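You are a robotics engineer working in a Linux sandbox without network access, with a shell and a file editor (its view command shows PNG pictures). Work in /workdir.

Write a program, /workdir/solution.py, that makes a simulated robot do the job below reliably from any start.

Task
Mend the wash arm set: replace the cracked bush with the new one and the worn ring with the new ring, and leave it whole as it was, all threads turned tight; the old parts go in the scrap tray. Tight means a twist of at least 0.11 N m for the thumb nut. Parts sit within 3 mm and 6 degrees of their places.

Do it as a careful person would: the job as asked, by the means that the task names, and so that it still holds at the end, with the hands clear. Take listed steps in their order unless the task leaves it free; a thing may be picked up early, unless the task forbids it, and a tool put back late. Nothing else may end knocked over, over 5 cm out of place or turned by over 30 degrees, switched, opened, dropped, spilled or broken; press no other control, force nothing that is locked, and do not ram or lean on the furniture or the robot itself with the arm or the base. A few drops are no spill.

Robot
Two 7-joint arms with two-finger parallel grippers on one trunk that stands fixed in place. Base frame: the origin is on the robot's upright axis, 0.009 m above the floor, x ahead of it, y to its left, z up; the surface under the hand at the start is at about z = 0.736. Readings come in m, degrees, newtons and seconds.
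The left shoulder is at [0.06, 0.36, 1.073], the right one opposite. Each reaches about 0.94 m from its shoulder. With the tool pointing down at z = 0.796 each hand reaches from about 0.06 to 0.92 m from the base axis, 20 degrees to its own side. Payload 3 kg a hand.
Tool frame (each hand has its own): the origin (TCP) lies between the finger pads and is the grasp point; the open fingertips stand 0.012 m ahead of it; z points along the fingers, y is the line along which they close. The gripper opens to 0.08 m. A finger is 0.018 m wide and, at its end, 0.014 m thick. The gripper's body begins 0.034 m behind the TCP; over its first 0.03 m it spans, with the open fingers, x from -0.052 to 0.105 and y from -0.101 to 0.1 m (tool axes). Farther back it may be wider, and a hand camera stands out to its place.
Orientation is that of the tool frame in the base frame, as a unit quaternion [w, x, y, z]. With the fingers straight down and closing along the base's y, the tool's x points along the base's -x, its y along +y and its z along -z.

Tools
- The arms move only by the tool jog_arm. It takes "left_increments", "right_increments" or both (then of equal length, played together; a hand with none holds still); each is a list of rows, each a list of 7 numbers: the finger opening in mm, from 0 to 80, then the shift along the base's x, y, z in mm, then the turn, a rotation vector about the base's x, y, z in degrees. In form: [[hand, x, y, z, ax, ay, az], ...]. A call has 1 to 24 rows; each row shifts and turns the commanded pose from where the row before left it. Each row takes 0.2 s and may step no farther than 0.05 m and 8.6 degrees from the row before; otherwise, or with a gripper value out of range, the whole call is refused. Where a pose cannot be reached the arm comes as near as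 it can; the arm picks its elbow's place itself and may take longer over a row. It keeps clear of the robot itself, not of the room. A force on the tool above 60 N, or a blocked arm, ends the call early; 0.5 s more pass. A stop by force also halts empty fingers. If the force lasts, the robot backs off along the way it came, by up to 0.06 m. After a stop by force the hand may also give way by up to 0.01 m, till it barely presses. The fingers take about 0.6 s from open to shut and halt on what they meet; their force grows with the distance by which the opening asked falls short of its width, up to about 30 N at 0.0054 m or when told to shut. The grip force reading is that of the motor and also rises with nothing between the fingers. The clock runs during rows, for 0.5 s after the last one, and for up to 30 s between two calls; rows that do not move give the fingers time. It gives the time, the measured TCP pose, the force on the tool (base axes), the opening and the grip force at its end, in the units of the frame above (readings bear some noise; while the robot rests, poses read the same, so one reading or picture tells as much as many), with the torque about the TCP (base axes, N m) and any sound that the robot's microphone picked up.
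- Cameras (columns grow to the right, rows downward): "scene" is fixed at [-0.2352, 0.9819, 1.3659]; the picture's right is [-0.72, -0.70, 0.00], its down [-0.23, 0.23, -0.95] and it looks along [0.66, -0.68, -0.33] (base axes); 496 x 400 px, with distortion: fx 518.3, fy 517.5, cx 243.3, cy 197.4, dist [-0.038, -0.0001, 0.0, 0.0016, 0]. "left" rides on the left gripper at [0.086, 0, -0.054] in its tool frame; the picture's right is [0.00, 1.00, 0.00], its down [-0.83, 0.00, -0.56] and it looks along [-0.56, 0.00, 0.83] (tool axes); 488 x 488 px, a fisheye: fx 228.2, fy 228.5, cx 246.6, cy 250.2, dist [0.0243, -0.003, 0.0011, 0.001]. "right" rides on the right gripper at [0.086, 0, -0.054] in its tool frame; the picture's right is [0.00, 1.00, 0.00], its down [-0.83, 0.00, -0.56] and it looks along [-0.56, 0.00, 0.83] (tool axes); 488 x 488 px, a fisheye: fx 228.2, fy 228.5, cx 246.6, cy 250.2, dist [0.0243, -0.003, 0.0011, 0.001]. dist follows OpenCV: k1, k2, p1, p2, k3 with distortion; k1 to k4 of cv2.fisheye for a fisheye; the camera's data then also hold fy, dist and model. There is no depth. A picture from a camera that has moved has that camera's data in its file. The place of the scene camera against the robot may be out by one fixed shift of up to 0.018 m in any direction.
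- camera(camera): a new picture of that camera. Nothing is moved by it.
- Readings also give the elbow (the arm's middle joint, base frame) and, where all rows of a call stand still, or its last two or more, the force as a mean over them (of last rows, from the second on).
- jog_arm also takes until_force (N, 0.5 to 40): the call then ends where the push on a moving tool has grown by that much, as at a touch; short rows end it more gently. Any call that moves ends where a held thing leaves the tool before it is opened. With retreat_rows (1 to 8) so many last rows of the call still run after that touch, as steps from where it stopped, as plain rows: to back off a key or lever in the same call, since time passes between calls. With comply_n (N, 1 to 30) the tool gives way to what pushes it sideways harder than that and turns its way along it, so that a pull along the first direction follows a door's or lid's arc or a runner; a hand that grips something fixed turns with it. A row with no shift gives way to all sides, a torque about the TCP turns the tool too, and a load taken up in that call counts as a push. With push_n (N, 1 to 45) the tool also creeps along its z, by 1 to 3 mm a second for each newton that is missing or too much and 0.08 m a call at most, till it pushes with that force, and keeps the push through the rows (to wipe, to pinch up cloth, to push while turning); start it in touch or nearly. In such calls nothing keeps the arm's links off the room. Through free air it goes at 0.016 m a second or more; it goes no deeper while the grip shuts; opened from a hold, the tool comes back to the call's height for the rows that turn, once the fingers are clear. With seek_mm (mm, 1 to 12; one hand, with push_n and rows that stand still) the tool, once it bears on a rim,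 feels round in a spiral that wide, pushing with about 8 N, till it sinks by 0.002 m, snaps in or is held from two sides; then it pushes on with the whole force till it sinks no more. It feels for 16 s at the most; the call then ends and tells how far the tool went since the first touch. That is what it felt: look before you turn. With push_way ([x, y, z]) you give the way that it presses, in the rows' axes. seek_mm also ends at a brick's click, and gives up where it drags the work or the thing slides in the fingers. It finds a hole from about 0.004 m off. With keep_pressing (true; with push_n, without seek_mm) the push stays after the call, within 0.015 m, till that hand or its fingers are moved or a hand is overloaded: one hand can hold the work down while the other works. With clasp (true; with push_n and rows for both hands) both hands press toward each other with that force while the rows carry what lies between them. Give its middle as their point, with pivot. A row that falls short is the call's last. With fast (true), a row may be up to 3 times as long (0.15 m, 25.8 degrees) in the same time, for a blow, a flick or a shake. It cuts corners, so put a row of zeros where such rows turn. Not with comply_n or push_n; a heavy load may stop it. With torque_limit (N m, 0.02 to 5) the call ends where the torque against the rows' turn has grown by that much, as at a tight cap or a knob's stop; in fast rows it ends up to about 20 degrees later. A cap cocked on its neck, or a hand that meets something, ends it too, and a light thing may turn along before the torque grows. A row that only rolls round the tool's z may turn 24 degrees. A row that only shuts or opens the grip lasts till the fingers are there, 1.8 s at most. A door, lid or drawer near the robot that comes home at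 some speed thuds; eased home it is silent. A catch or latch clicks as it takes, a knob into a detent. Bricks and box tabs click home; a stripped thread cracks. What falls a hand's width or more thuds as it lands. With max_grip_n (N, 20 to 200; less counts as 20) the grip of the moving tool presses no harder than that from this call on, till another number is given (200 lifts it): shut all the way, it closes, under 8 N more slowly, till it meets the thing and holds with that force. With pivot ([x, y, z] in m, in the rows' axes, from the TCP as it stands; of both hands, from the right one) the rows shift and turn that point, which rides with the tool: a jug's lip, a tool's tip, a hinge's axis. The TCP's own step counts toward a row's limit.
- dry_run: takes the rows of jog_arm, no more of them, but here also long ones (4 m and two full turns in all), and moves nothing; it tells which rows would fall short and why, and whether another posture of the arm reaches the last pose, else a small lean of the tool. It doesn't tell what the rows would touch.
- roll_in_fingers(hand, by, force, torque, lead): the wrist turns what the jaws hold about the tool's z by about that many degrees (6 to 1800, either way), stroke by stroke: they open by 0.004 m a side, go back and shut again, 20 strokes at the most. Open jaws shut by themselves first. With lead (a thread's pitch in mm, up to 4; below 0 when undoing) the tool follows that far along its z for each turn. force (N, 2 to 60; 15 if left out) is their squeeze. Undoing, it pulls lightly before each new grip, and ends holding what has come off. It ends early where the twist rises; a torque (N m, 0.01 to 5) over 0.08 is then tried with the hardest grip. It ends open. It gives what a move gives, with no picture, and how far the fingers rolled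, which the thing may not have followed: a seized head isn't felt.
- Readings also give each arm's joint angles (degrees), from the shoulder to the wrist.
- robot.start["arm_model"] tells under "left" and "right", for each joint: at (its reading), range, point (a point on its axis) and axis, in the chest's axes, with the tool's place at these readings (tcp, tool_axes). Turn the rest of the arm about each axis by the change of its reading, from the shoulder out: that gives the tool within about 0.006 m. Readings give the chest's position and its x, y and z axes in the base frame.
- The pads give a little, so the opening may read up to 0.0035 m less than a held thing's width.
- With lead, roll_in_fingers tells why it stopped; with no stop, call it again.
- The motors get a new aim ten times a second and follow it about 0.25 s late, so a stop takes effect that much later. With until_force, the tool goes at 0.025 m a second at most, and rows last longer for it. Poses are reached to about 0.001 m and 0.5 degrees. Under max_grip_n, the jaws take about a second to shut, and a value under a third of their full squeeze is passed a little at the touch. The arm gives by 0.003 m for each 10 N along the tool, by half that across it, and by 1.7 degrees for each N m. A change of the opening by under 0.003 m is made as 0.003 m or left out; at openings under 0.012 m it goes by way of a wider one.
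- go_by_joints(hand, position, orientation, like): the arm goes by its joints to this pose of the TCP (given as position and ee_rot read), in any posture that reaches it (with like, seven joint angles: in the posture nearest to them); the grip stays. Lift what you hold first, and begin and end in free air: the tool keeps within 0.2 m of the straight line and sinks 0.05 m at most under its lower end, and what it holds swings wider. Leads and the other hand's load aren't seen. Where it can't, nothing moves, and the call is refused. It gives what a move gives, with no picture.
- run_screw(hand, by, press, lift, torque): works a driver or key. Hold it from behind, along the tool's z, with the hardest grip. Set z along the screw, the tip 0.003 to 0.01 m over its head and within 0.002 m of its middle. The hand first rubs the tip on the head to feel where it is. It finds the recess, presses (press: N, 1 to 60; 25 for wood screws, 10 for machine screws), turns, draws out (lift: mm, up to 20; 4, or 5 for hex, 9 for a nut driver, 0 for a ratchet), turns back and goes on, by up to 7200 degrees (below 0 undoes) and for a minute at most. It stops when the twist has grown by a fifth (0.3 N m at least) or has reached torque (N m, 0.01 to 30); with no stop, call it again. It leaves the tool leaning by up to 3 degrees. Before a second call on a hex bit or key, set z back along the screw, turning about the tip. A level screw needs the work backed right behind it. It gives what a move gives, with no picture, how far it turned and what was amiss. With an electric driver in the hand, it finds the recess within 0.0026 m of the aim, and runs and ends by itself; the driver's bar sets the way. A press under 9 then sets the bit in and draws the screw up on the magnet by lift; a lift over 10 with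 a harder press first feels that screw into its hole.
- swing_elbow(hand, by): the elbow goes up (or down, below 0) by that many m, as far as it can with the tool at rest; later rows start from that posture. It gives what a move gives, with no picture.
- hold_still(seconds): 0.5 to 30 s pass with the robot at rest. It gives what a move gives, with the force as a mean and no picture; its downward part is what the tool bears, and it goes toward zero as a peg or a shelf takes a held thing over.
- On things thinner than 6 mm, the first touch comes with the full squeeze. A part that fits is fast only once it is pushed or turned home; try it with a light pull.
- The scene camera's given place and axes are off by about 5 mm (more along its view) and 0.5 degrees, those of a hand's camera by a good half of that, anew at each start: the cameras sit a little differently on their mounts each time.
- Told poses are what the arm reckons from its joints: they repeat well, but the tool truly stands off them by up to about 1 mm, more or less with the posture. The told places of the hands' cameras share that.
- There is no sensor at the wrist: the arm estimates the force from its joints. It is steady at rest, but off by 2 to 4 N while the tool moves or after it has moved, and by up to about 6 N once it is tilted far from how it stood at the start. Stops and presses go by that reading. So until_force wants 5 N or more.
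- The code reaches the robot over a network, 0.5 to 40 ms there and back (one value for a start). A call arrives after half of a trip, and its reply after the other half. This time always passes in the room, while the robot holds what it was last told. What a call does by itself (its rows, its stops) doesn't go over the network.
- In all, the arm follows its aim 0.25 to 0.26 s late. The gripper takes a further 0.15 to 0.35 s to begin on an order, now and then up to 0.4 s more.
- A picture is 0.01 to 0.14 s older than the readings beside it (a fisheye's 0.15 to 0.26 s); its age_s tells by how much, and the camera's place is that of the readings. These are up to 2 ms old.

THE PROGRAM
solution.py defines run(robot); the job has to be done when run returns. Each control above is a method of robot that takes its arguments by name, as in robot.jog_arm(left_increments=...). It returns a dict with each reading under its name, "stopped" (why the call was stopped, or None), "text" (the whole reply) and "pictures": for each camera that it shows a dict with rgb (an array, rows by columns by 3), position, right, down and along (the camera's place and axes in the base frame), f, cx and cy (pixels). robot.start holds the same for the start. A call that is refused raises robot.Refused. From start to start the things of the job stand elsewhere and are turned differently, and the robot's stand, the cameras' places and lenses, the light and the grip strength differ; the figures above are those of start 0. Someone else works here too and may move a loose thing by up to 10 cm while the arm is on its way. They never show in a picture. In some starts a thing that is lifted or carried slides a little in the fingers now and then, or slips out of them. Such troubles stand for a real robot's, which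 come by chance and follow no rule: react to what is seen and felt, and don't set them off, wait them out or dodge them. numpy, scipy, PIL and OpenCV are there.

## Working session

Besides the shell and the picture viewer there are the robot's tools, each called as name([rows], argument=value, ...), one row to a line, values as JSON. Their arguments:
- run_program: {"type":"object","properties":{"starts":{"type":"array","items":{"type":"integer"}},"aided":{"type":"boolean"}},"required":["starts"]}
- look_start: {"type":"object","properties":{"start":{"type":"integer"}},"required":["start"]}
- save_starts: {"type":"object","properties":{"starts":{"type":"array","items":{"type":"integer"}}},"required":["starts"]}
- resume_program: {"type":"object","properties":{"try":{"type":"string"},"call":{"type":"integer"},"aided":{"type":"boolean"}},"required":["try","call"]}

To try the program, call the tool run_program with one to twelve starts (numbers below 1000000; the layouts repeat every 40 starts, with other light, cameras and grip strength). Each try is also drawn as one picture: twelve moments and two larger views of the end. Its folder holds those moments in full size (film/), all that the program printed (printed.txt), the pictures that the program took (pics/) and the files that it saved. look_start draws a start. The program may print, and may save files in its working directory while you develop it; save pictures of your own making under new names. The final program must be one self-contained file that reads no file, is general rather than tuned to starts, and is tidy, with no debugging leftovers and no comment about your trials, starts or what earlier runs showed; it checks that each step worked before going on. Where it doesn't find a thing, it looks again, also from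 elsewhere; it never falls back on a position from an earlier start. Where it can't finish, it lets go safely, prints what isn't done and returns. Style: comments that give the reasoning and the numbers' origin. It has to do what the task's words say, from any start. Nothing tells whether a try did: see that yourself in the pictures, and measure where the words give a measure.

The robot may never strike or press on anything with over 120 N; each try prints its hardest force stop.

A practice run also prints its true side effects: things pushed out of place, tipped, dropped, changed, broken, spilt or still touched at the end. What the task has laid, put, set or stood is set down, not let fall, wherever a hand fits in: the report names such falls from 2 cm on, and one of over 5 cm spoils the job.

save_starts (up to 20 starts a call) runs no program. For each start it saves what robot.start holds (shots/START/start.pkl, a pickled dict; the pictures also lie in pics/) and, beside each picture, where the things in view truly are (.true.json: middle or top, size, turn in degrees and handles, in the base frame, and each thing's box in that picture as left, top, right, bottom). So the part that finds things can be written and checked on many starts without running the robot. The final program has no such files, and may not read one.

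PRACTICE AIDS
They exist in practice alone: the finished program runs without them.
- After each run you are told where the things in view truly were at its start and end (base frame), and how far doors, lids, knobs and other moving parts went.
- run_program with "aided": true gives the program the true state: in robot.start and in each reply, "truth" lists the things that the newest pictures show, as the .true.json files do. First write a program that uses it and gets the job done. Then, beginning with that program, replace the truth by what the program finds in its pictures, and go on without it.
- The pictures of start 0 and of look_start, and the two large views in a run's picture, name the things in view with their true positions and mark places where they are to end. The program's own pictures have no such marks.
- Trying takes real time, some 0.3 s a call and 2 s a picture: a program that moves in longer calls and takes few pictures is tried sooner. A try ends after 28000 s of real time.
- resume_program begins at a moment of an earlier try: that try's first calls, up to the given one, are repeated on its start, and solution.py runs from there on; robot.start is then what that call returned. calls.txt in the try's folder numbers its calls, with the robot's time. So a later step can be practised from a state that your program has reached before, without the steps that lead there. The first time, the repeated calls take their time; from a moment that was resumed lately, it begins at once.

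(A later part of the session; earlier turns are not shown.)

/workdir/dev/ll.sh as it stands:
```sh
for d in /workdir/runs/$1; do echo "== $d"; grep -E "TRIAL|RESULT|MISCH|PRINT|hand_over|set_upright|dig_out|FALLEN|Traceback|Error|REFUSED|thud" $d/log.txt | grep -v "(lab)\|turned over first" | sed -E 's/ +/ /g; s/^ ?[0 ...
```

```bash
cd /workdir; sed -i 's/|FALLEN|Traceback|Error|REFUSED|thud/|Traceback|Error|REFUSED/; s/|hand_over|set_upright|/|set_upright|/; s/; s\/PRINT/; s\/(steel|grey|thumb|the) \/\/g; s\/> set_upright.*\/SU\/; s\/PRINT/' dev/ll.sh; sh dev/ll.sh '023*' 70
```

```text
== /workdir/runs/023_start10
#54 TRIAL nut rim;#90 SU;#120 SU;#168 RESULT nut rim tilt 0;#168 TRIAL new ring rim;#206 SU;#244 RESULT new ring rim tilt 180;#260 TRIAL rinse arm -90;#299 rinse arm is not where it was laid.;#321 SU;#369 RESULT rinse arm -90 tilt 0;#385 TRIAL new ring arm;#424 new ring is not where it was.;#440 new ring is not where it was.;#458 new ring is not where it was.;#475 new ring is not where it was.;#491 new ring is not where it was.;#507 new ring is not where it was.;#523 new ring is not where it was.;#541 new ring is not where it was.;#557 new ring is not where it was.;#575 new ring is not where it was.;#593 new ring is not where it was.;#593 RESULT new ring arm STUCK new ring has not arrived after 12 attem;#608 wash arm did not come to stand at height expected.;#617 TRIAL wash arm arm;#657 wash arm did not come to stand at height expected.;#682 wash arm did not come to stand at height expected.;#707 wash arm did not come to stand at height expected.;#715 wash arm did not come to stand at height expected.;#741 RESULT wash arm arm tilt 0;#741 TRIAL new bush stand;#794 RESULT new bush stand tilt 180;#794 TRIAL rinse arm stand;#827 SU;#876 RESULT rinse arm stand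 tilt 0;#876 Done: set is whole and tight, and old parts are in tray.;
== /workdir/runs/023_start11
#53 TRIAL nut stand;#87 > dig_out nut;#103 > dig_out nut;#119 > dig_out nut;#144 SU;#255 RESULT nut stand tilt 0;#255 TRIAL new bush rim;#293 SU;#331 RESULT new bush rim tilt 0;#347 TRIAL rinse arm 180;#397 SU;#446 RESULT rinse arm 180 tilt 0;#462 TRIAL new ring stand;#486 > dig_out new ring;#501 wash arm did not come to stand at height expected.;#562 RESULT new ring stand tilt 0;#578 TRIAL wash arm stand;#616 SU;#664 RESULT wash arm stand tilt 0;#664 TRIAL new bush stand;#707 RESULT new bush stand tilt 0;#707 TRIAL rinse arm stand;#738 rinse arm is not where it was.;#755 rinse arm is not where it was.;#772 rinse arm is not where it was.;#787 rinse arm is not where it was.;#804 rinse arm is not where it was.;#819 rinse arm is not where it was.;#836 rinse arm is not where it was.;#871 rinse arm is not where it was.;#886 rinse arm is not where it was.;#903 rinse arm is not where it was.;#920 rinse arm is not where it was.;#920 RESULT rinse arm stand STUCK rinse arm has not arrived after 12 a;#920 Done: set is whole and tight, and old parts are in tray.;
== /workdir/runs/023_start4
#53 TRIAL nut rim;#85 nut is not where it was.;#106 SU;#147 RESULT nut rim tilt 0;#147 TRIAL new ring rim;#182 SU;#219 RESULT new ring rim tilt 180;#235 TRIAL rinse arm -90;#279 rinse arm is not where it was.;#287 rinse arm is not where it was.;#295 rinse arm is not where it was.;#303 rinse arm is not where it was.;#311 rinse arm is not where it was.;#319 rinse arm is not where it was.;#327 rinse arm is not where it was.;#335 rinse arm is not where it was.;#343 rinse arm is not where it was.;#351 rinse arm is not where it was.;#359 rinse arm is not where it was.;#359 RESULT rinse arm -90 STUCK rinse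 arm has not arrived after 12 att;#385 worn ring slipped out of fingers.;#414 TRIAL new ring arm;#466 RESULT new ring arm tilt 0;#481 wash arm did not come to stand at height expected.;#490 TRIAL wash arm 180;#539 SU;#556 wash arm did not come to stand at height expected.;#564 wash arm did not come to stand at height expected.;#572 wash arm did not come to stand at height expected.;#580 wash arm did not come to stand at height expected.;#588 wash arm did not come to stand at height expected.;#596 wash arm did not come to stand at height expected.;#604 wash arm did not come to stand at height expected.;#612 wash arm did not come to stand at height expected.;#620 wash arm did not come to stand at height expected.;#628 wash arm did not come to stand at height expected.;#636 wash arm did not come to stand at height expected.;#636 RESULT wash arm 180 STUCK wash arm has not arrived after 12 attem;#636 Stopped: wash arm has not arrived after 12 attempts. Not done: la;
== /workdir/runs/023_start5
#52 TRIAL nut stand;#103 RESULT nut stand tilt 0;#103 TRIAL new bush rim;#139 SU;#177 RESULT new bush rim tilt 180;#193 TRIAL rinse arm 180;#224 rinse arm slipped out of fingers.;#247 SU;#297 RESULT rinse arm 180 tilt 0;#313 TRIAL new ring stand;#328 RESULT new ring stand STUCK neither hand can get at new ring;#343 wash arm did not come to stand at height expected.;#351 wash arm did not come to stand at height expected.;#359 wash arm did not come to stand at height expected.;#367 wash arm did not come to stand at height expected.;#375 wash arm did not come to stand at height expected.;#383 wash arm did not come to stand at height expected.;#391 wash arm did not come to stand at height expected.;#399 wash arm did not come to stand at height expected.;#407 wash arm did not come to stand at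 height expected.;#415 wash arm did not come to stand at height expected.;#423 wash arm did not come to stand at height expected.;#431 wash arm did not come to stand at height expected.;#431 Stopped: wash arm has not arrived after 12 attempts. Not done: ta;
== /workdir/runs/023_start6
#52 TRIAL nut rim;#88 SU;#119 SU;#167 RESULT nut rim tilt 0;#167 TRIAL new ring rim;#197 way to new ring has changed.;#218 SU;#255 RESULT new ring rim tilt 0;#271 TRIAL rinse arm 90;#311 rinse arm did not come to stand at height expected.;#320 rinse arm is not where it was laid.;#344 SU;#393 RESULT rinse arm 90 tilt 0;#427 TRIAL new ring arm;#469 RESULT new ring arm tilt 0;#485 TRIAL wash arm arm;#519 SU;#527 wash arm is not where it was laid.;#549 SU;#599 RESULT wash arm arm tilt 0;#599 TRIAL new bush stand;#644 new bush did not come to stand at height expected.;#655 new bush did not come to stand at height expected.;#666 new bush did not come to stand at height expected.;#677 new bush did not come to stand at height expected.;#688 new bush did not come to stand at height expected.;#699 new bush did not come to stand at height expected.;#710 new bush did not come to stand at height expected.;#721 new bush did not come to stand at height expected.;#732 new bush did not come to stand at height expected.;#743 new bush did not come to stand at height expected.;#754 new bush did not come to stand at height expected.;#754 RESULT new bush stand STUCK new bush has not arrived after 12 att;#754 Stopped: new bush has not arrived after 12 attempts. Not done: la;
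== /workdir/runs/023_start7
#54 TRIAL nut stand;#97 SU;#145 RESULT nut stand tilt 0;#145 TRIAL new bush rim;#184 SU;#226 RESULT new bush rim tilt 0;#242 TRIAL rinse arm -90;#282 rinse arm did not come to stand at height expected.;#293 rinse arm did not come to stand at height expected.;#306 rinse arm is not where it was laid.;#331 SU;#380 RESULT rinse arm -90 tilt 0;#383 stand has been moved.;#404 TRIAL new ring stand;#428 > dig_out new ring;#498 RESULT new ring stand tilt 0;#513 wash arm did not come to stand at height expected.;#521 wash arm did not come to stand at height expected.;#529 wash arm did not come to stand at height expected.;#537 wash arm did not come to stand at height expected.;#545 wash arm did not come to stand at height expected.;#553 wash arm did not come to stand at height expected.;#561 wash arm did not come to stand at height expected.;#569 wash arm did not come to stand at height expected.;#577 wash arm did not come to stand at height expected.;#585 wash arm did not come to stand at height expected.;#593 wash arm did not come to stand at height expected.;#601 wash arm did not come to stand at height expected.;#601 Stopped: wash arm has not arrived after 12 attempts. Not done: ta;
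== /workdir/runs/023_start8
#54 TRIAL nut rim;#90 SU;#120 SU;#168 RESULT nut rim tilt 0;#168 TRIAL new ring rim;#205 SU;#243 RESULT new ring rim tilt 180;#259 TRIAL rinse arm 180;#303 rinse arm is not where it was.;#318 rinse arm is not where it was.;#335 rinse arm is not where it was.;#350 rinse arm is not where it was.;#385 rinse arm is not where it was.;#400 rinse arm is not where it was.;#415 rinse arm is not where it was.;#430 rinse arm is not where it was.;#447 rinse arm is not where it was.;#462 rinse arm is not where it was.;#477 rinse arm is not where it was.;#477 RESULT rinse arm 180 STUCK rinse arm has not arrived after 12 att;#511 TRIAL new ring arm;#563 RESULT new ring arm tilt 0;#579 TRIAL wash arm 180;#628 SU;#645 wash arm did not come to stand at height expected.;#653 wash arm did not come to stand at height expected.;#661 wash arm did not come to stand at height expected.;#669 wash arm did not come to stand at height expected.;#677 wash arm did not come to stand at height expected.;#685 wash arm did not come to stand at height expected.;#693 wash arm did not come to stand at height expected.;#720 wash arm did not come to stand at height expected.;#745 wash arm did not come to stand at height expected.;#753 wash arm did not come to stand at height expected.;#779 RESULT wash arm 180 tilt 0;#779 TRIAL new bush stand;#820 RESULT new bush stand tilt 0;#820 Done: set is whole and tight, and old parts are in tray.;
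== /workdir/runs/023_start9
#54 TRIAL nut stand;#89 > dig_out nut;#108 nut is not where it was.;#123 nut is not where it was.;#138 nut is not where it was.;#153 nut is not where it was.;#170 nut is not where it was.;#205 nut is not where it was.;#232 nut is not where it was.;#267 nut is not where it was.;#304 nut is not where it was.;#321 nut is not where it was.;#335 > dig_out nut;#351 > dig_out nut;#366 wash arm did not come to stand at height expected.;#375 > dig_out nut;#375 RESULT nut stand STUCK neither hand can get at nut;#375 TRIAL new bush rim;#414 SU;#457 RESULT new bush rim tilt 0;#457 TRIAL rinse arm 90;#513 SU;#523 jaws shut to 0 mm, not on rinse arm.;#533 rinse arm slipped out of fingers.;#549 rinse arm is not where it was.;#565 rinse arm is not where it was.;#584 rinse arm is not where it was.;#599 rinse arm is not where it was.;#614 rinse arm is not where it was.;#636 SU;#684 RESULT rinse arm 90 tilt 0;#701 TRIAL new ring stand;#744 RESULT new ring stand tilt 180;#744 TRIAL wash arm 90;#784 wash arm is not where it was laid.;#806 SU;#820 wash arm slipped out of fingers.;#850 RESULT wash arm 90 tilt 0;#850 TRIAL new bush stand;#859 MISCHIEF MISHAP new bush slipped out of fingers;#888 RESULT new bush stand tilt 0;#888 TRIAL rinse arm stand;#893 MISCHIEF MISHAP rinse arm is not where it was;#913 RESULT rinse arm stand tilt 0;#913 Done: set is whole and tight, and old parts are in tray.;
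```

```bash
cd /workdir/dev && wc -l sol.py sol_v4.py && sed -n 1,420p sol.py
```

```text
  1877 sol.py
  1682 sol_v4.py
  3559 total
"""Mend the wash arm set: swap its cracked bush and worn ring for the new ones.

The set is a stack on the spindle of a loose stand. From the foot up: bush, grey
wash arm, ring, steel rinse arm, thumb nut. The hand nearer to the stand strips the
stack and builds it up again. The other hand fetches and carries what the first
cannot reach; a part changes hands, or grips, by being laid down on the green board.

Everything is found in the hand cameras, by fitting the edges of a model to the
picture. Nothing is trusted to stay put: each part is looked at right before it is
gripped, and its place in the fingers is measured before it is set down.

Lengths are in mm, angles in degrees and forces in N. The sizes of the things were
measured in calibrated pictures; those of the hand come from the robot's data.
"""
import time
from dataclasses import dataclass, field, replace
from functools import cached_property, lru_cache
from itertools import islice
from typing import Callable, NamedTuple

import cv2
import numpy as np
from scipy.spatial.transform import Rotation

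CARRY = 166        # TCP over the board in transit: a held part passes 10 over the nut
CLOSE_LOOK = 55    # height over the grip from which a lying part is measured
LEAN = 47          # tool lean at which the palm passes the spindle to reach the bush
MARGIN = 3         # least gap planned to anything that is not to be touched
TOUCH = 7          # a touch: over the force estimate's error of 2 to 4 N
SETTLE = 0.45      # s: a picture is up to 0.26 s old, and the arm sways a little longer
PITCH = 1.25       # the stud's M8 thread
TIGHT = 0.25       # N m: the 0.11 asked for, and a margin for the wrist's estimate
RUNNING = 0.4      # N m that the estimate stays under on a running thread; the loose stand turns along at 0.9
STROKE = 264       # one turn of the wrist on the nut, of the 328 that its joint has
WRIST = 212        # from the TCP back to where the wrist's axes meet
STRETCH = 797      # from the shoulder to there; the arm is at its end at 805
MOVED = 130        # how far round its last place a thing is sought: it may have been moved by 100
MEETING = 540      # ahead of the trunk, where a part passes from hand to hand
TIPPED = 30        # tilt beyond which a part may not fall back on its foot when it is laid down
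ATTEMPTS = 12      # grips that one part may take on its way, changes of hand included

UP = np.array([0.0, 0.0, 1.0])


class Mishap(Exception):
    """A step went wrong in a way that a fresh look and another attempt can mend."""


class Stuck(Exception):
    """The job cannot go on."""


class Buried(Stuck):
    """A part lies where no hand can grip it."""


# ---------------------------------------------------------------------------------
# Geometry
# ---------------------------------------------------------------------------------

def turn(x=0.0, y=0.0, z=0.0):
    """The matrix of a rotation vector."""
    return cv2.Rodrigues(np.radians([float(x), y, z]))[0]


def turn_vector(matrix):
    return Rotation.from_matrix(matrix).as_rotvec(degrees=True)


def wrap(angle, period=360):
    return (angle + period / 2) % period - period / 2


def apart(a, b):
    """Horizontal distance."""
    return np.linalg.norm(np.asarray(a)[..., :2] - np.asarray(b)[..., :2], axis=-1)


def grid(*axes):
    return np.stack(np.meshgrid(*axes, indexing="ij"), -1).reshape(-1, len(axes)).astype(float)


class Pose:
    """A frame: its origin p and its axes R."""

    def __init__(self, p=(0, 0, 0), R=np.eye(3)):
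        self.p, self.R = np.array(p, float), R

    def world(self, points):
        return np.asarray(points, float) @ self.R.T + self.p

    def local(self, points):
        return (np.asarray(points, float) - self.p) @ self.R

    def __matmul__(self, other):
        return Pose(self.world(other.p), self.R @ other.R)

    def inverse(self):
        return Pose(-self.p @ self.R, self.R.T)

    def nudged(self, by):
        """Shifted by by[:3] and turned by by[3:], both in its own axes."""
        return self @ Pose(by[:3], turn(*by[3:]))

    def toward(self, other, share):
        return Pose(self.p + share * (other.p - self.p), turn(*share * turn_vector(other.R @ self.R.T)) @ self.R)

    def differs(self, other, lever):
        """By how much the frames differ at the origin, or by their turn at the end of a lever."""
        turned = np.radians(np.linalg.norm(turn_vector(other.R @ self.R.T)))
        return max(np.linalg.norm(other.p - self.p), lever * turned)

    @property
    def yaw(self):
        return np.degrees(np.arctan2(-self.R[0, 1], self.R[1, 1]))

    @property
    def tilt(self):
        return np.degrees(np.arccos(np.clip(self.R[2, 2], -1, 1)))


def upright(p, yaw):
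    return Pose(p, turn(z=yaw))


class Solid(NamedTuple):
    """A box, or the upright cylinder that fills it."""
    low: tuple
    high: tuple
    round: bool = False

    def gap(self, points):
        """How far points stay from it as they come down from above."""
        low, high = np.array(self.low), np.array(self.high)
        off, half = abs(points[:, :2] - (low + high)[:2] / 2), (high - low)[:2] / 2
        beside = np.hypot(*off.T) - half[0] if self.round else (off - half).max(1)
        return np.maximum(beside, points[:, 2] - high[2]).min()

    def hides(self, eye, points):
        """Which of the points lie behind it."""
        rays = points - eye + 1e-9
        a, b = (self.low - eye) / rays, (self.high - eye) / rays
        enter, leave = np.minimum(a, b).max(-1), np.maximum(a, b).min(-1)
        return (enter < leave) & (0 < leave) & (leave < 0.99)

    def points(self):
        """Points throughout it, closer together than the spindle is thick."""
        if self.round:
            return np.vstack([circle(radius, z, 16)[:, :3] for z in (self.low[2], self.high[2])
                              for radius in np.arange(self.high[0], 0, -14)])
        return grid(*(np.linspace(a, b, int((b - a) / 14) + 2) for a, b in zip(self.low, self.high)))


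def block(half_x, half_y, z0, z1):
    return Solid((-half_x, -half_y, z0), (half_x, half_y, z1))


def post(radius, z0, z1):
    return Solid((-radius, -radius, z0), (radius, radius, z1), True)


# ---------------------------------------------------------------------------------
# Models. An outline is an array of edge points, each followed by the edge's
# direction, as seen from an eye. A thing's origin is the middle of its foot, and
# its x runs along its long side.
# ---------------------------------------------------------------------------------

def line(a, b, step=3.0):
    a, b = np.array(a, float), np.array(b, float)
    length = np.linalg.norm(b - a)
    count = max(2, int(length / step))
    along = (np.arange(count)[:, None] + 0.5) / count
    return np.hstack([a + along * (b - a), np.tile((b - a) / length, (count, 1))])


def circle(radius, z, count=48, x=0):
    angle = np.arange(count) * 2 * np.pi / count
    out = np.column_stack([np.cos(angle), np.sin(angle), np.zeros(count)])
    return np.hstack([radius * out + (x, 0, z), np.cross(UP, out)])


def both_ends(edges):
    """The edges, and the same again half a turn round."""
    edges = np.vstack(edges)
    return np.vstack([edges, edges * (-1, -1, 1, -1, -1, 1)])


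def rectangle(x, y, z, step=4, corner=0):
    return both_ends([line((x, corner - y, z), (x, y - corner, z), step), line((x - corner, y, z), (corner - x, y, z), step)])


def grazing(eye, radius, side):
    """Where a ray from the eye grazes a circle round the origin, in the plane."""
    angle = np.arctan2(eye[1], eye[0]) + side * np.arccos(min(1, radius / np.hypot(*eye)))
    return radius * np.array([np.cos(angle), np.sin(angle)])


def near_side(eye, radius, z):
    rim = circle(radius, z)
    return rim[rim[:, :2] @ eye[:2] > radius ** 2]


def drum(eye, radius, z0, z1, bore):
    """A cylinder with a bore: the end that faces the eye, the flanks and the near side of the other end."""
    facing = [z0] * int(eye[2] < z0) + [z1] * int(eye[2] > z1)
    edges = [edge for z in facing for edge in (circle(radius, z), circle(bore, z, 24))]
    if not facing or np.hypot(*eye[:2]) > 1.5 * radius:
        edges += [near_side(eye, radius, z) for z in (z0, z1) if z not in facing]
        for side in (1, -1):
            flank = grazing(eye[:2], radius, side)
            edges.append(line((*flank, z0), (*flank, z1), 2))
    return np.vstack(edges)


def rod(eye, stations, z0, z1, rounding):
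    """The flanks of a bar with rounded corners on either side of a hub; stations are (x, half width)."""
    edges, across = [], np.array([eye[2] - (z0 + z1) / 2, -eye[1]])
    for side in (1, -1):
        ends = []
        for x, half in stations:
            rays = grid([rounding - half, half - rounding], [z0 + rounding, z1 - rounding]) - eye[1:]
            outmost = rays[np.argmax(side * rays @ across / np.hypot(*rays.T))]
            ends.append((x, *(eye[1:] + outmost + grazing(-outmost, rounding, -side))))
        edges += [line(a, b, 4) for a, b in zip(ends, ends[1:])]
    return np.vstack(edges + [edge * (-1, 1, 1, -1, 1, 1) for edge in edges])


def nut_outline(eye):
    """The knob. From below, the neck stands out against it by its shaded side alone."""
    knob = drum(eye, 18, 5, 18, 4)
    if eye[2] > 5:
        return knob
    return np.vstack([knob[apart(knob, (0, 0)) > 12], near_side(eye, 12, 5), near_side(eye, 12, 0), circle(4.5, 0, 24)])


def wash_arm_outline(eye):
    edges = [rod(eye, [(26, 16.8), (60, 18.4), (145, 10.9)], 0, 18.1, 2.2), drum(eye, 25, 0, 28, 8.4)]
    for end in (149.8, -149.8):
        z = 2 if eye[0] / end > 1 else 16       # from beyond it, the lower corner stands out
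        edges.append(line((end, -7, z), (end, 7, z), 1.2))
    for x, y in ((50, 0), (80, 3), (110, 0), (137, 3)) if eye[2] > 20 else ():      # the nozzles' slots
        edges.append(both_ends([line((x + side, y - 3, 20.2), (x + side, y + 3, 20.2), 1.5) for side in (1, -1)]))
    return np.vstack(edges)


def rinse_arm_outline(eye):
    marks = [line((139.5, -5, 16), (139.5, 5, 16), 1)]
    marks += [circle(4.9, 16.5, 12, x) for x in (45, 78, 111) if eye[2] > 0]     # the brass nozzles
    tubes, caps = rod(eye, [(20, 6.5), (128, 6.5)], 3.5, 16.5, 6.5), rod(eye, [(131, 7.5), (139, 7.5)], 2.5, 17.5, 3)
    return np.vstack([both_ends(marks), tubes, caps, drum(eye, 18, 0, 22, 8.4)])


def tray_outline(eye):
    """Its rim and the near side of its foot, without the round corners."""
    rim, foot = (rectangle(64, 48.8, z, corner=8) for z in (28.3, 3.5))
    return np.vstack([rim, foot[np.cross(eye - foot[:, :3], foot[:, 3:])[:, 2] > 0]])


def board_outline(eye):
    return rectangle(*BOARD, 0, 12)


def finger_outline(opening):
    """The black pads and white fingers as the hand's own camera sees them, in tool axes."""
    ends = np.array([[(9, 9.2, -4), (9, 9.2, 8)], [(9, 14.1, -4), (9, 14.1, 8)],
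                     [(9, 1, 9), (9, 8, 9)], [(-9, 1, -5.5), (-9, 7, -5.5)],
                     [(7, 9.2, -4.8), (-7, 9.2, -4.8)], [(9, 15.3, -6), (9, 24.9, -20)]])
    ends[..., 1] += opening / 2
    return np.vstack([line(*(pair * (1, side, 1)), 1.2) for pair in ends for side in (1, -1)])


def hand_solids(opening):
    """In tool axes: palm, wrist, the box opposite the camera, and the splayed fingers."""
    solids = [block(20, 102, -100, -33), block(45, 45, -200, -100),
              Solid((-53, -18, -100), (-20, 18, -44))]
    for side in (1, -1):
        for inner, outer, z0, z1 in ((0, 14.5, -5, 12), (3, 21, -14, -5), (9, 28, -33, -14)):
            y0, y1 = sorted(side * (opening / 2 + y) for y in (inner, outer))
            solids.append(Solid((-10, y0, z0), (10, y1, z1)))
    return solids


@lru_cache
def hand_points(opening):
    camera = Solid((20, -24, -100), (112, 24, -46))
    return np.vstack([solid.points() for solid in hand_solids(opening) + [camera]])


@dataclass(eq=False)
class Thing:
    name: str
    outline: Callable
    solids: list
    patch: np.ndarray     # level points on its upper side that show its colour
    colour: tuple         # logs of red to green, blue to green and green to the board's
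    long: bool = True     # whether its yaw matters
    pose: Pose = field(default=None, kw_only=True)
    doubt: float = field(default=10, kw_only=True)      # how far off that pose may be
    dropped: bool = field(default=False, kw_only=True)

    def stance(self, pose):
        return pose

    def facing(self, pose, frame):
        """Of the poses that look like the given one, that whose y is nearest to the frame's."""
        x, y, _ = frame.R[:, 1] @ pose.R
        spin = np.degrees(np.arctan2(-x, y))
        return pose @ Pose(R=turn(z=spin - self.long * wrap(spin, 180)))


@dataclass(eq=False)
class Part(Thing):
    width: float = 0      # between the jaws
    seat: float = 0       # its foot over the board when it sits on the spindle
    grip: float = 16      # TCP over its foot: the fingertips, 12 lower, stay off the board
    back: float = 0       # TCP from its bore, towards the camera
    lean: float = 0       # of the tool, at the spindle
    spare: tuple = ()     # further (back, width) by which to take it after a fall
    reversible: bool = False
    places: list = field(default_factory=list)      # where it has been brought to be laid down

    @property
    def height(self):
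        return max(solid.high[2] for solid in self.solids)

    @property
    def middle(self):
        return self.height / 2 * UP

    @cached_property
    def points(self):
        return np.vstack([solid.points() for solid in self.solids])

    def handles(self):
        """Copies of it for each way to take it, the best first."""
        handles = [self] + [replace(self, back=back, width=width) for back, width in self.spare]
        if self.pose.tilt > TIPPED:       # off its middle, so that the other hand has room as well
            handles.sort(key=lambda handle: not handle.back)
        if self.dropped:                  # higher up, should it lie on something
            handles += [replace(handle, grip=handle.grip + 4) for handle in handles]
        return handles

    def stance(self, pose):
        """The upright pose by which to grip it and keep clear of it, however it lies. On its side it reaches lower."""
        depth = max(self.height, self.width * np.sin(np.radians(pose.tilt))) / 2
        return upright(pose.world(self.middle) - depth * UP, np.degrees(np.arctan2(pose.R[1, 0], pose.R[0, 0])))


def round_part(name, colour, radius, height, bore=9, **handling):
    return Part(name, lambda eye: drum(eye, radius, 0, height, bore), [post(radius, 0, height)],
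                circle((radius + bore) / 2, height, 16)[:, :3], colour, False, 2 * radius, **handling)


def make_bush(name, colour):
    return round_part(name, colour, 21, 16, seat=40, grip=16.5, lean=LEAN, reversible=True)


def make_ring(name, colour):
    # Any lower, and the palm would stand on the stud while the ring is in its seat.
    return round_part(name, colour, 15, 14, seat=84, grip=16.5, reversible=True)


def make_nut():
    return replace(round_part("thumb nut", (0.02, -0.02, -1.0), 18, 18, bore=4, seat=SHAFT), outline=nut_outline)


def make_wash_arm():
    # Its hub sits too deep for the fingers, so it is held by a blade, so far out
    # that the box on the hand's back passes the spindle by 8.
    patch = both_ends([line((30, y, 17), (140, y, 17), 12) for y in (-8, 8)])[:, :3]
    return Part("grey wash arm", wash_arm_outline, [post(25, 0, 28), block(85, 19, 2, 22), block(150, 16, 2, 22)], patch,
                (-0.03, 0.03, -0.15), width=38, seat=56, grip=14.5, back=69, spare=((100, 31),))


def make_rinse_arm():
    # Steel mirrors whatever is round it; only the brass nozzles have a colour of their own.
    patch = both_ends([circle(2, 18, 4, x) for x in (45, 78, 111)])[:, :3]
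    return Part("steel rinse arm", rinse_arm_outline, [post(18, 0, 22), block(140, 8, 0, 21)], patch,
                (0.19, -0.87, -0.33), width=36, seat=98, grip=15, spare=((33, 13), (61, 13), (95, 13)))


def make_stand():
    base = rectangle(*PLATE)
    # The plate counts as lower than it is by the margin, so that what lies on it can be gripped.
    return Thing("stand", lambda eye: base, [block(75, 60, 0, PLATE[2] - MARGIN), post(14, 0, 40), post(8, 0, STUD)],
                 rectangle(66, 50, PLATE[2], 12)[:, :3], (0.02, -0.05, 0.2))


def make_whole_set():
    """The stand with all on it, known by its plate and its nut."""
    stand, nut = make_stand(), make_nut()

    def outline(eye):
        return np.vstack([stand.outline(eye), nut.outline(eye - nut.seat * UP) + (0, 0, nut.seat, 0, 0, 0)])

    return replace(stand, outline=outline, solids=[post(21, 13, 98), block(150, 19, 58, 78), block(140, 8, 98, 119)])


def make_tray():
    walls = [Solid((-65, y, 0), (65, y + 4, 30)) for y in (-50, 46)]
    walls += [Solid((x, -50, 0), (x + 4, 50, 30)) for x in (-65, 61)]
    return Thing("scrap tray", tray_outline, walls, grid(range(-54, 55, 12), range(-40, 41, 10), [29]), (0.75, -0.17, -0.65))


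BOARD = np.array([175, 440])    # half sizes of the green board; its x points away from the robot
BOARD_THICKNESS = 6
BOARD_COLOUR = (-0.39, -0.29)   # its logs of red and blue to green where grey things look grey
PLATE = (74.3, 58.8, 12.4)      # half sizes and height of the top of the stand's plate, inside its bevel
SHAFT, STUD = 121, 133          # heights at which the spindle's shaft and its thread end
TRAY_FLOOR = 4
DIM = 0.1                       # likeness of colour that will do in the shadow of the hand
# Other things stand behind the board and beside it, so the hand keeps out of there.
OFF_LIMITS = [Solid((178, -250, 0), (500, 250, 280)), Solid((-100, -800, 0), (300, -435, 150))]


# ---------------------------------------------------------------------------------
# Vision
# ---------------------------------------------------------------------------------

def sample(image, pixels):
```

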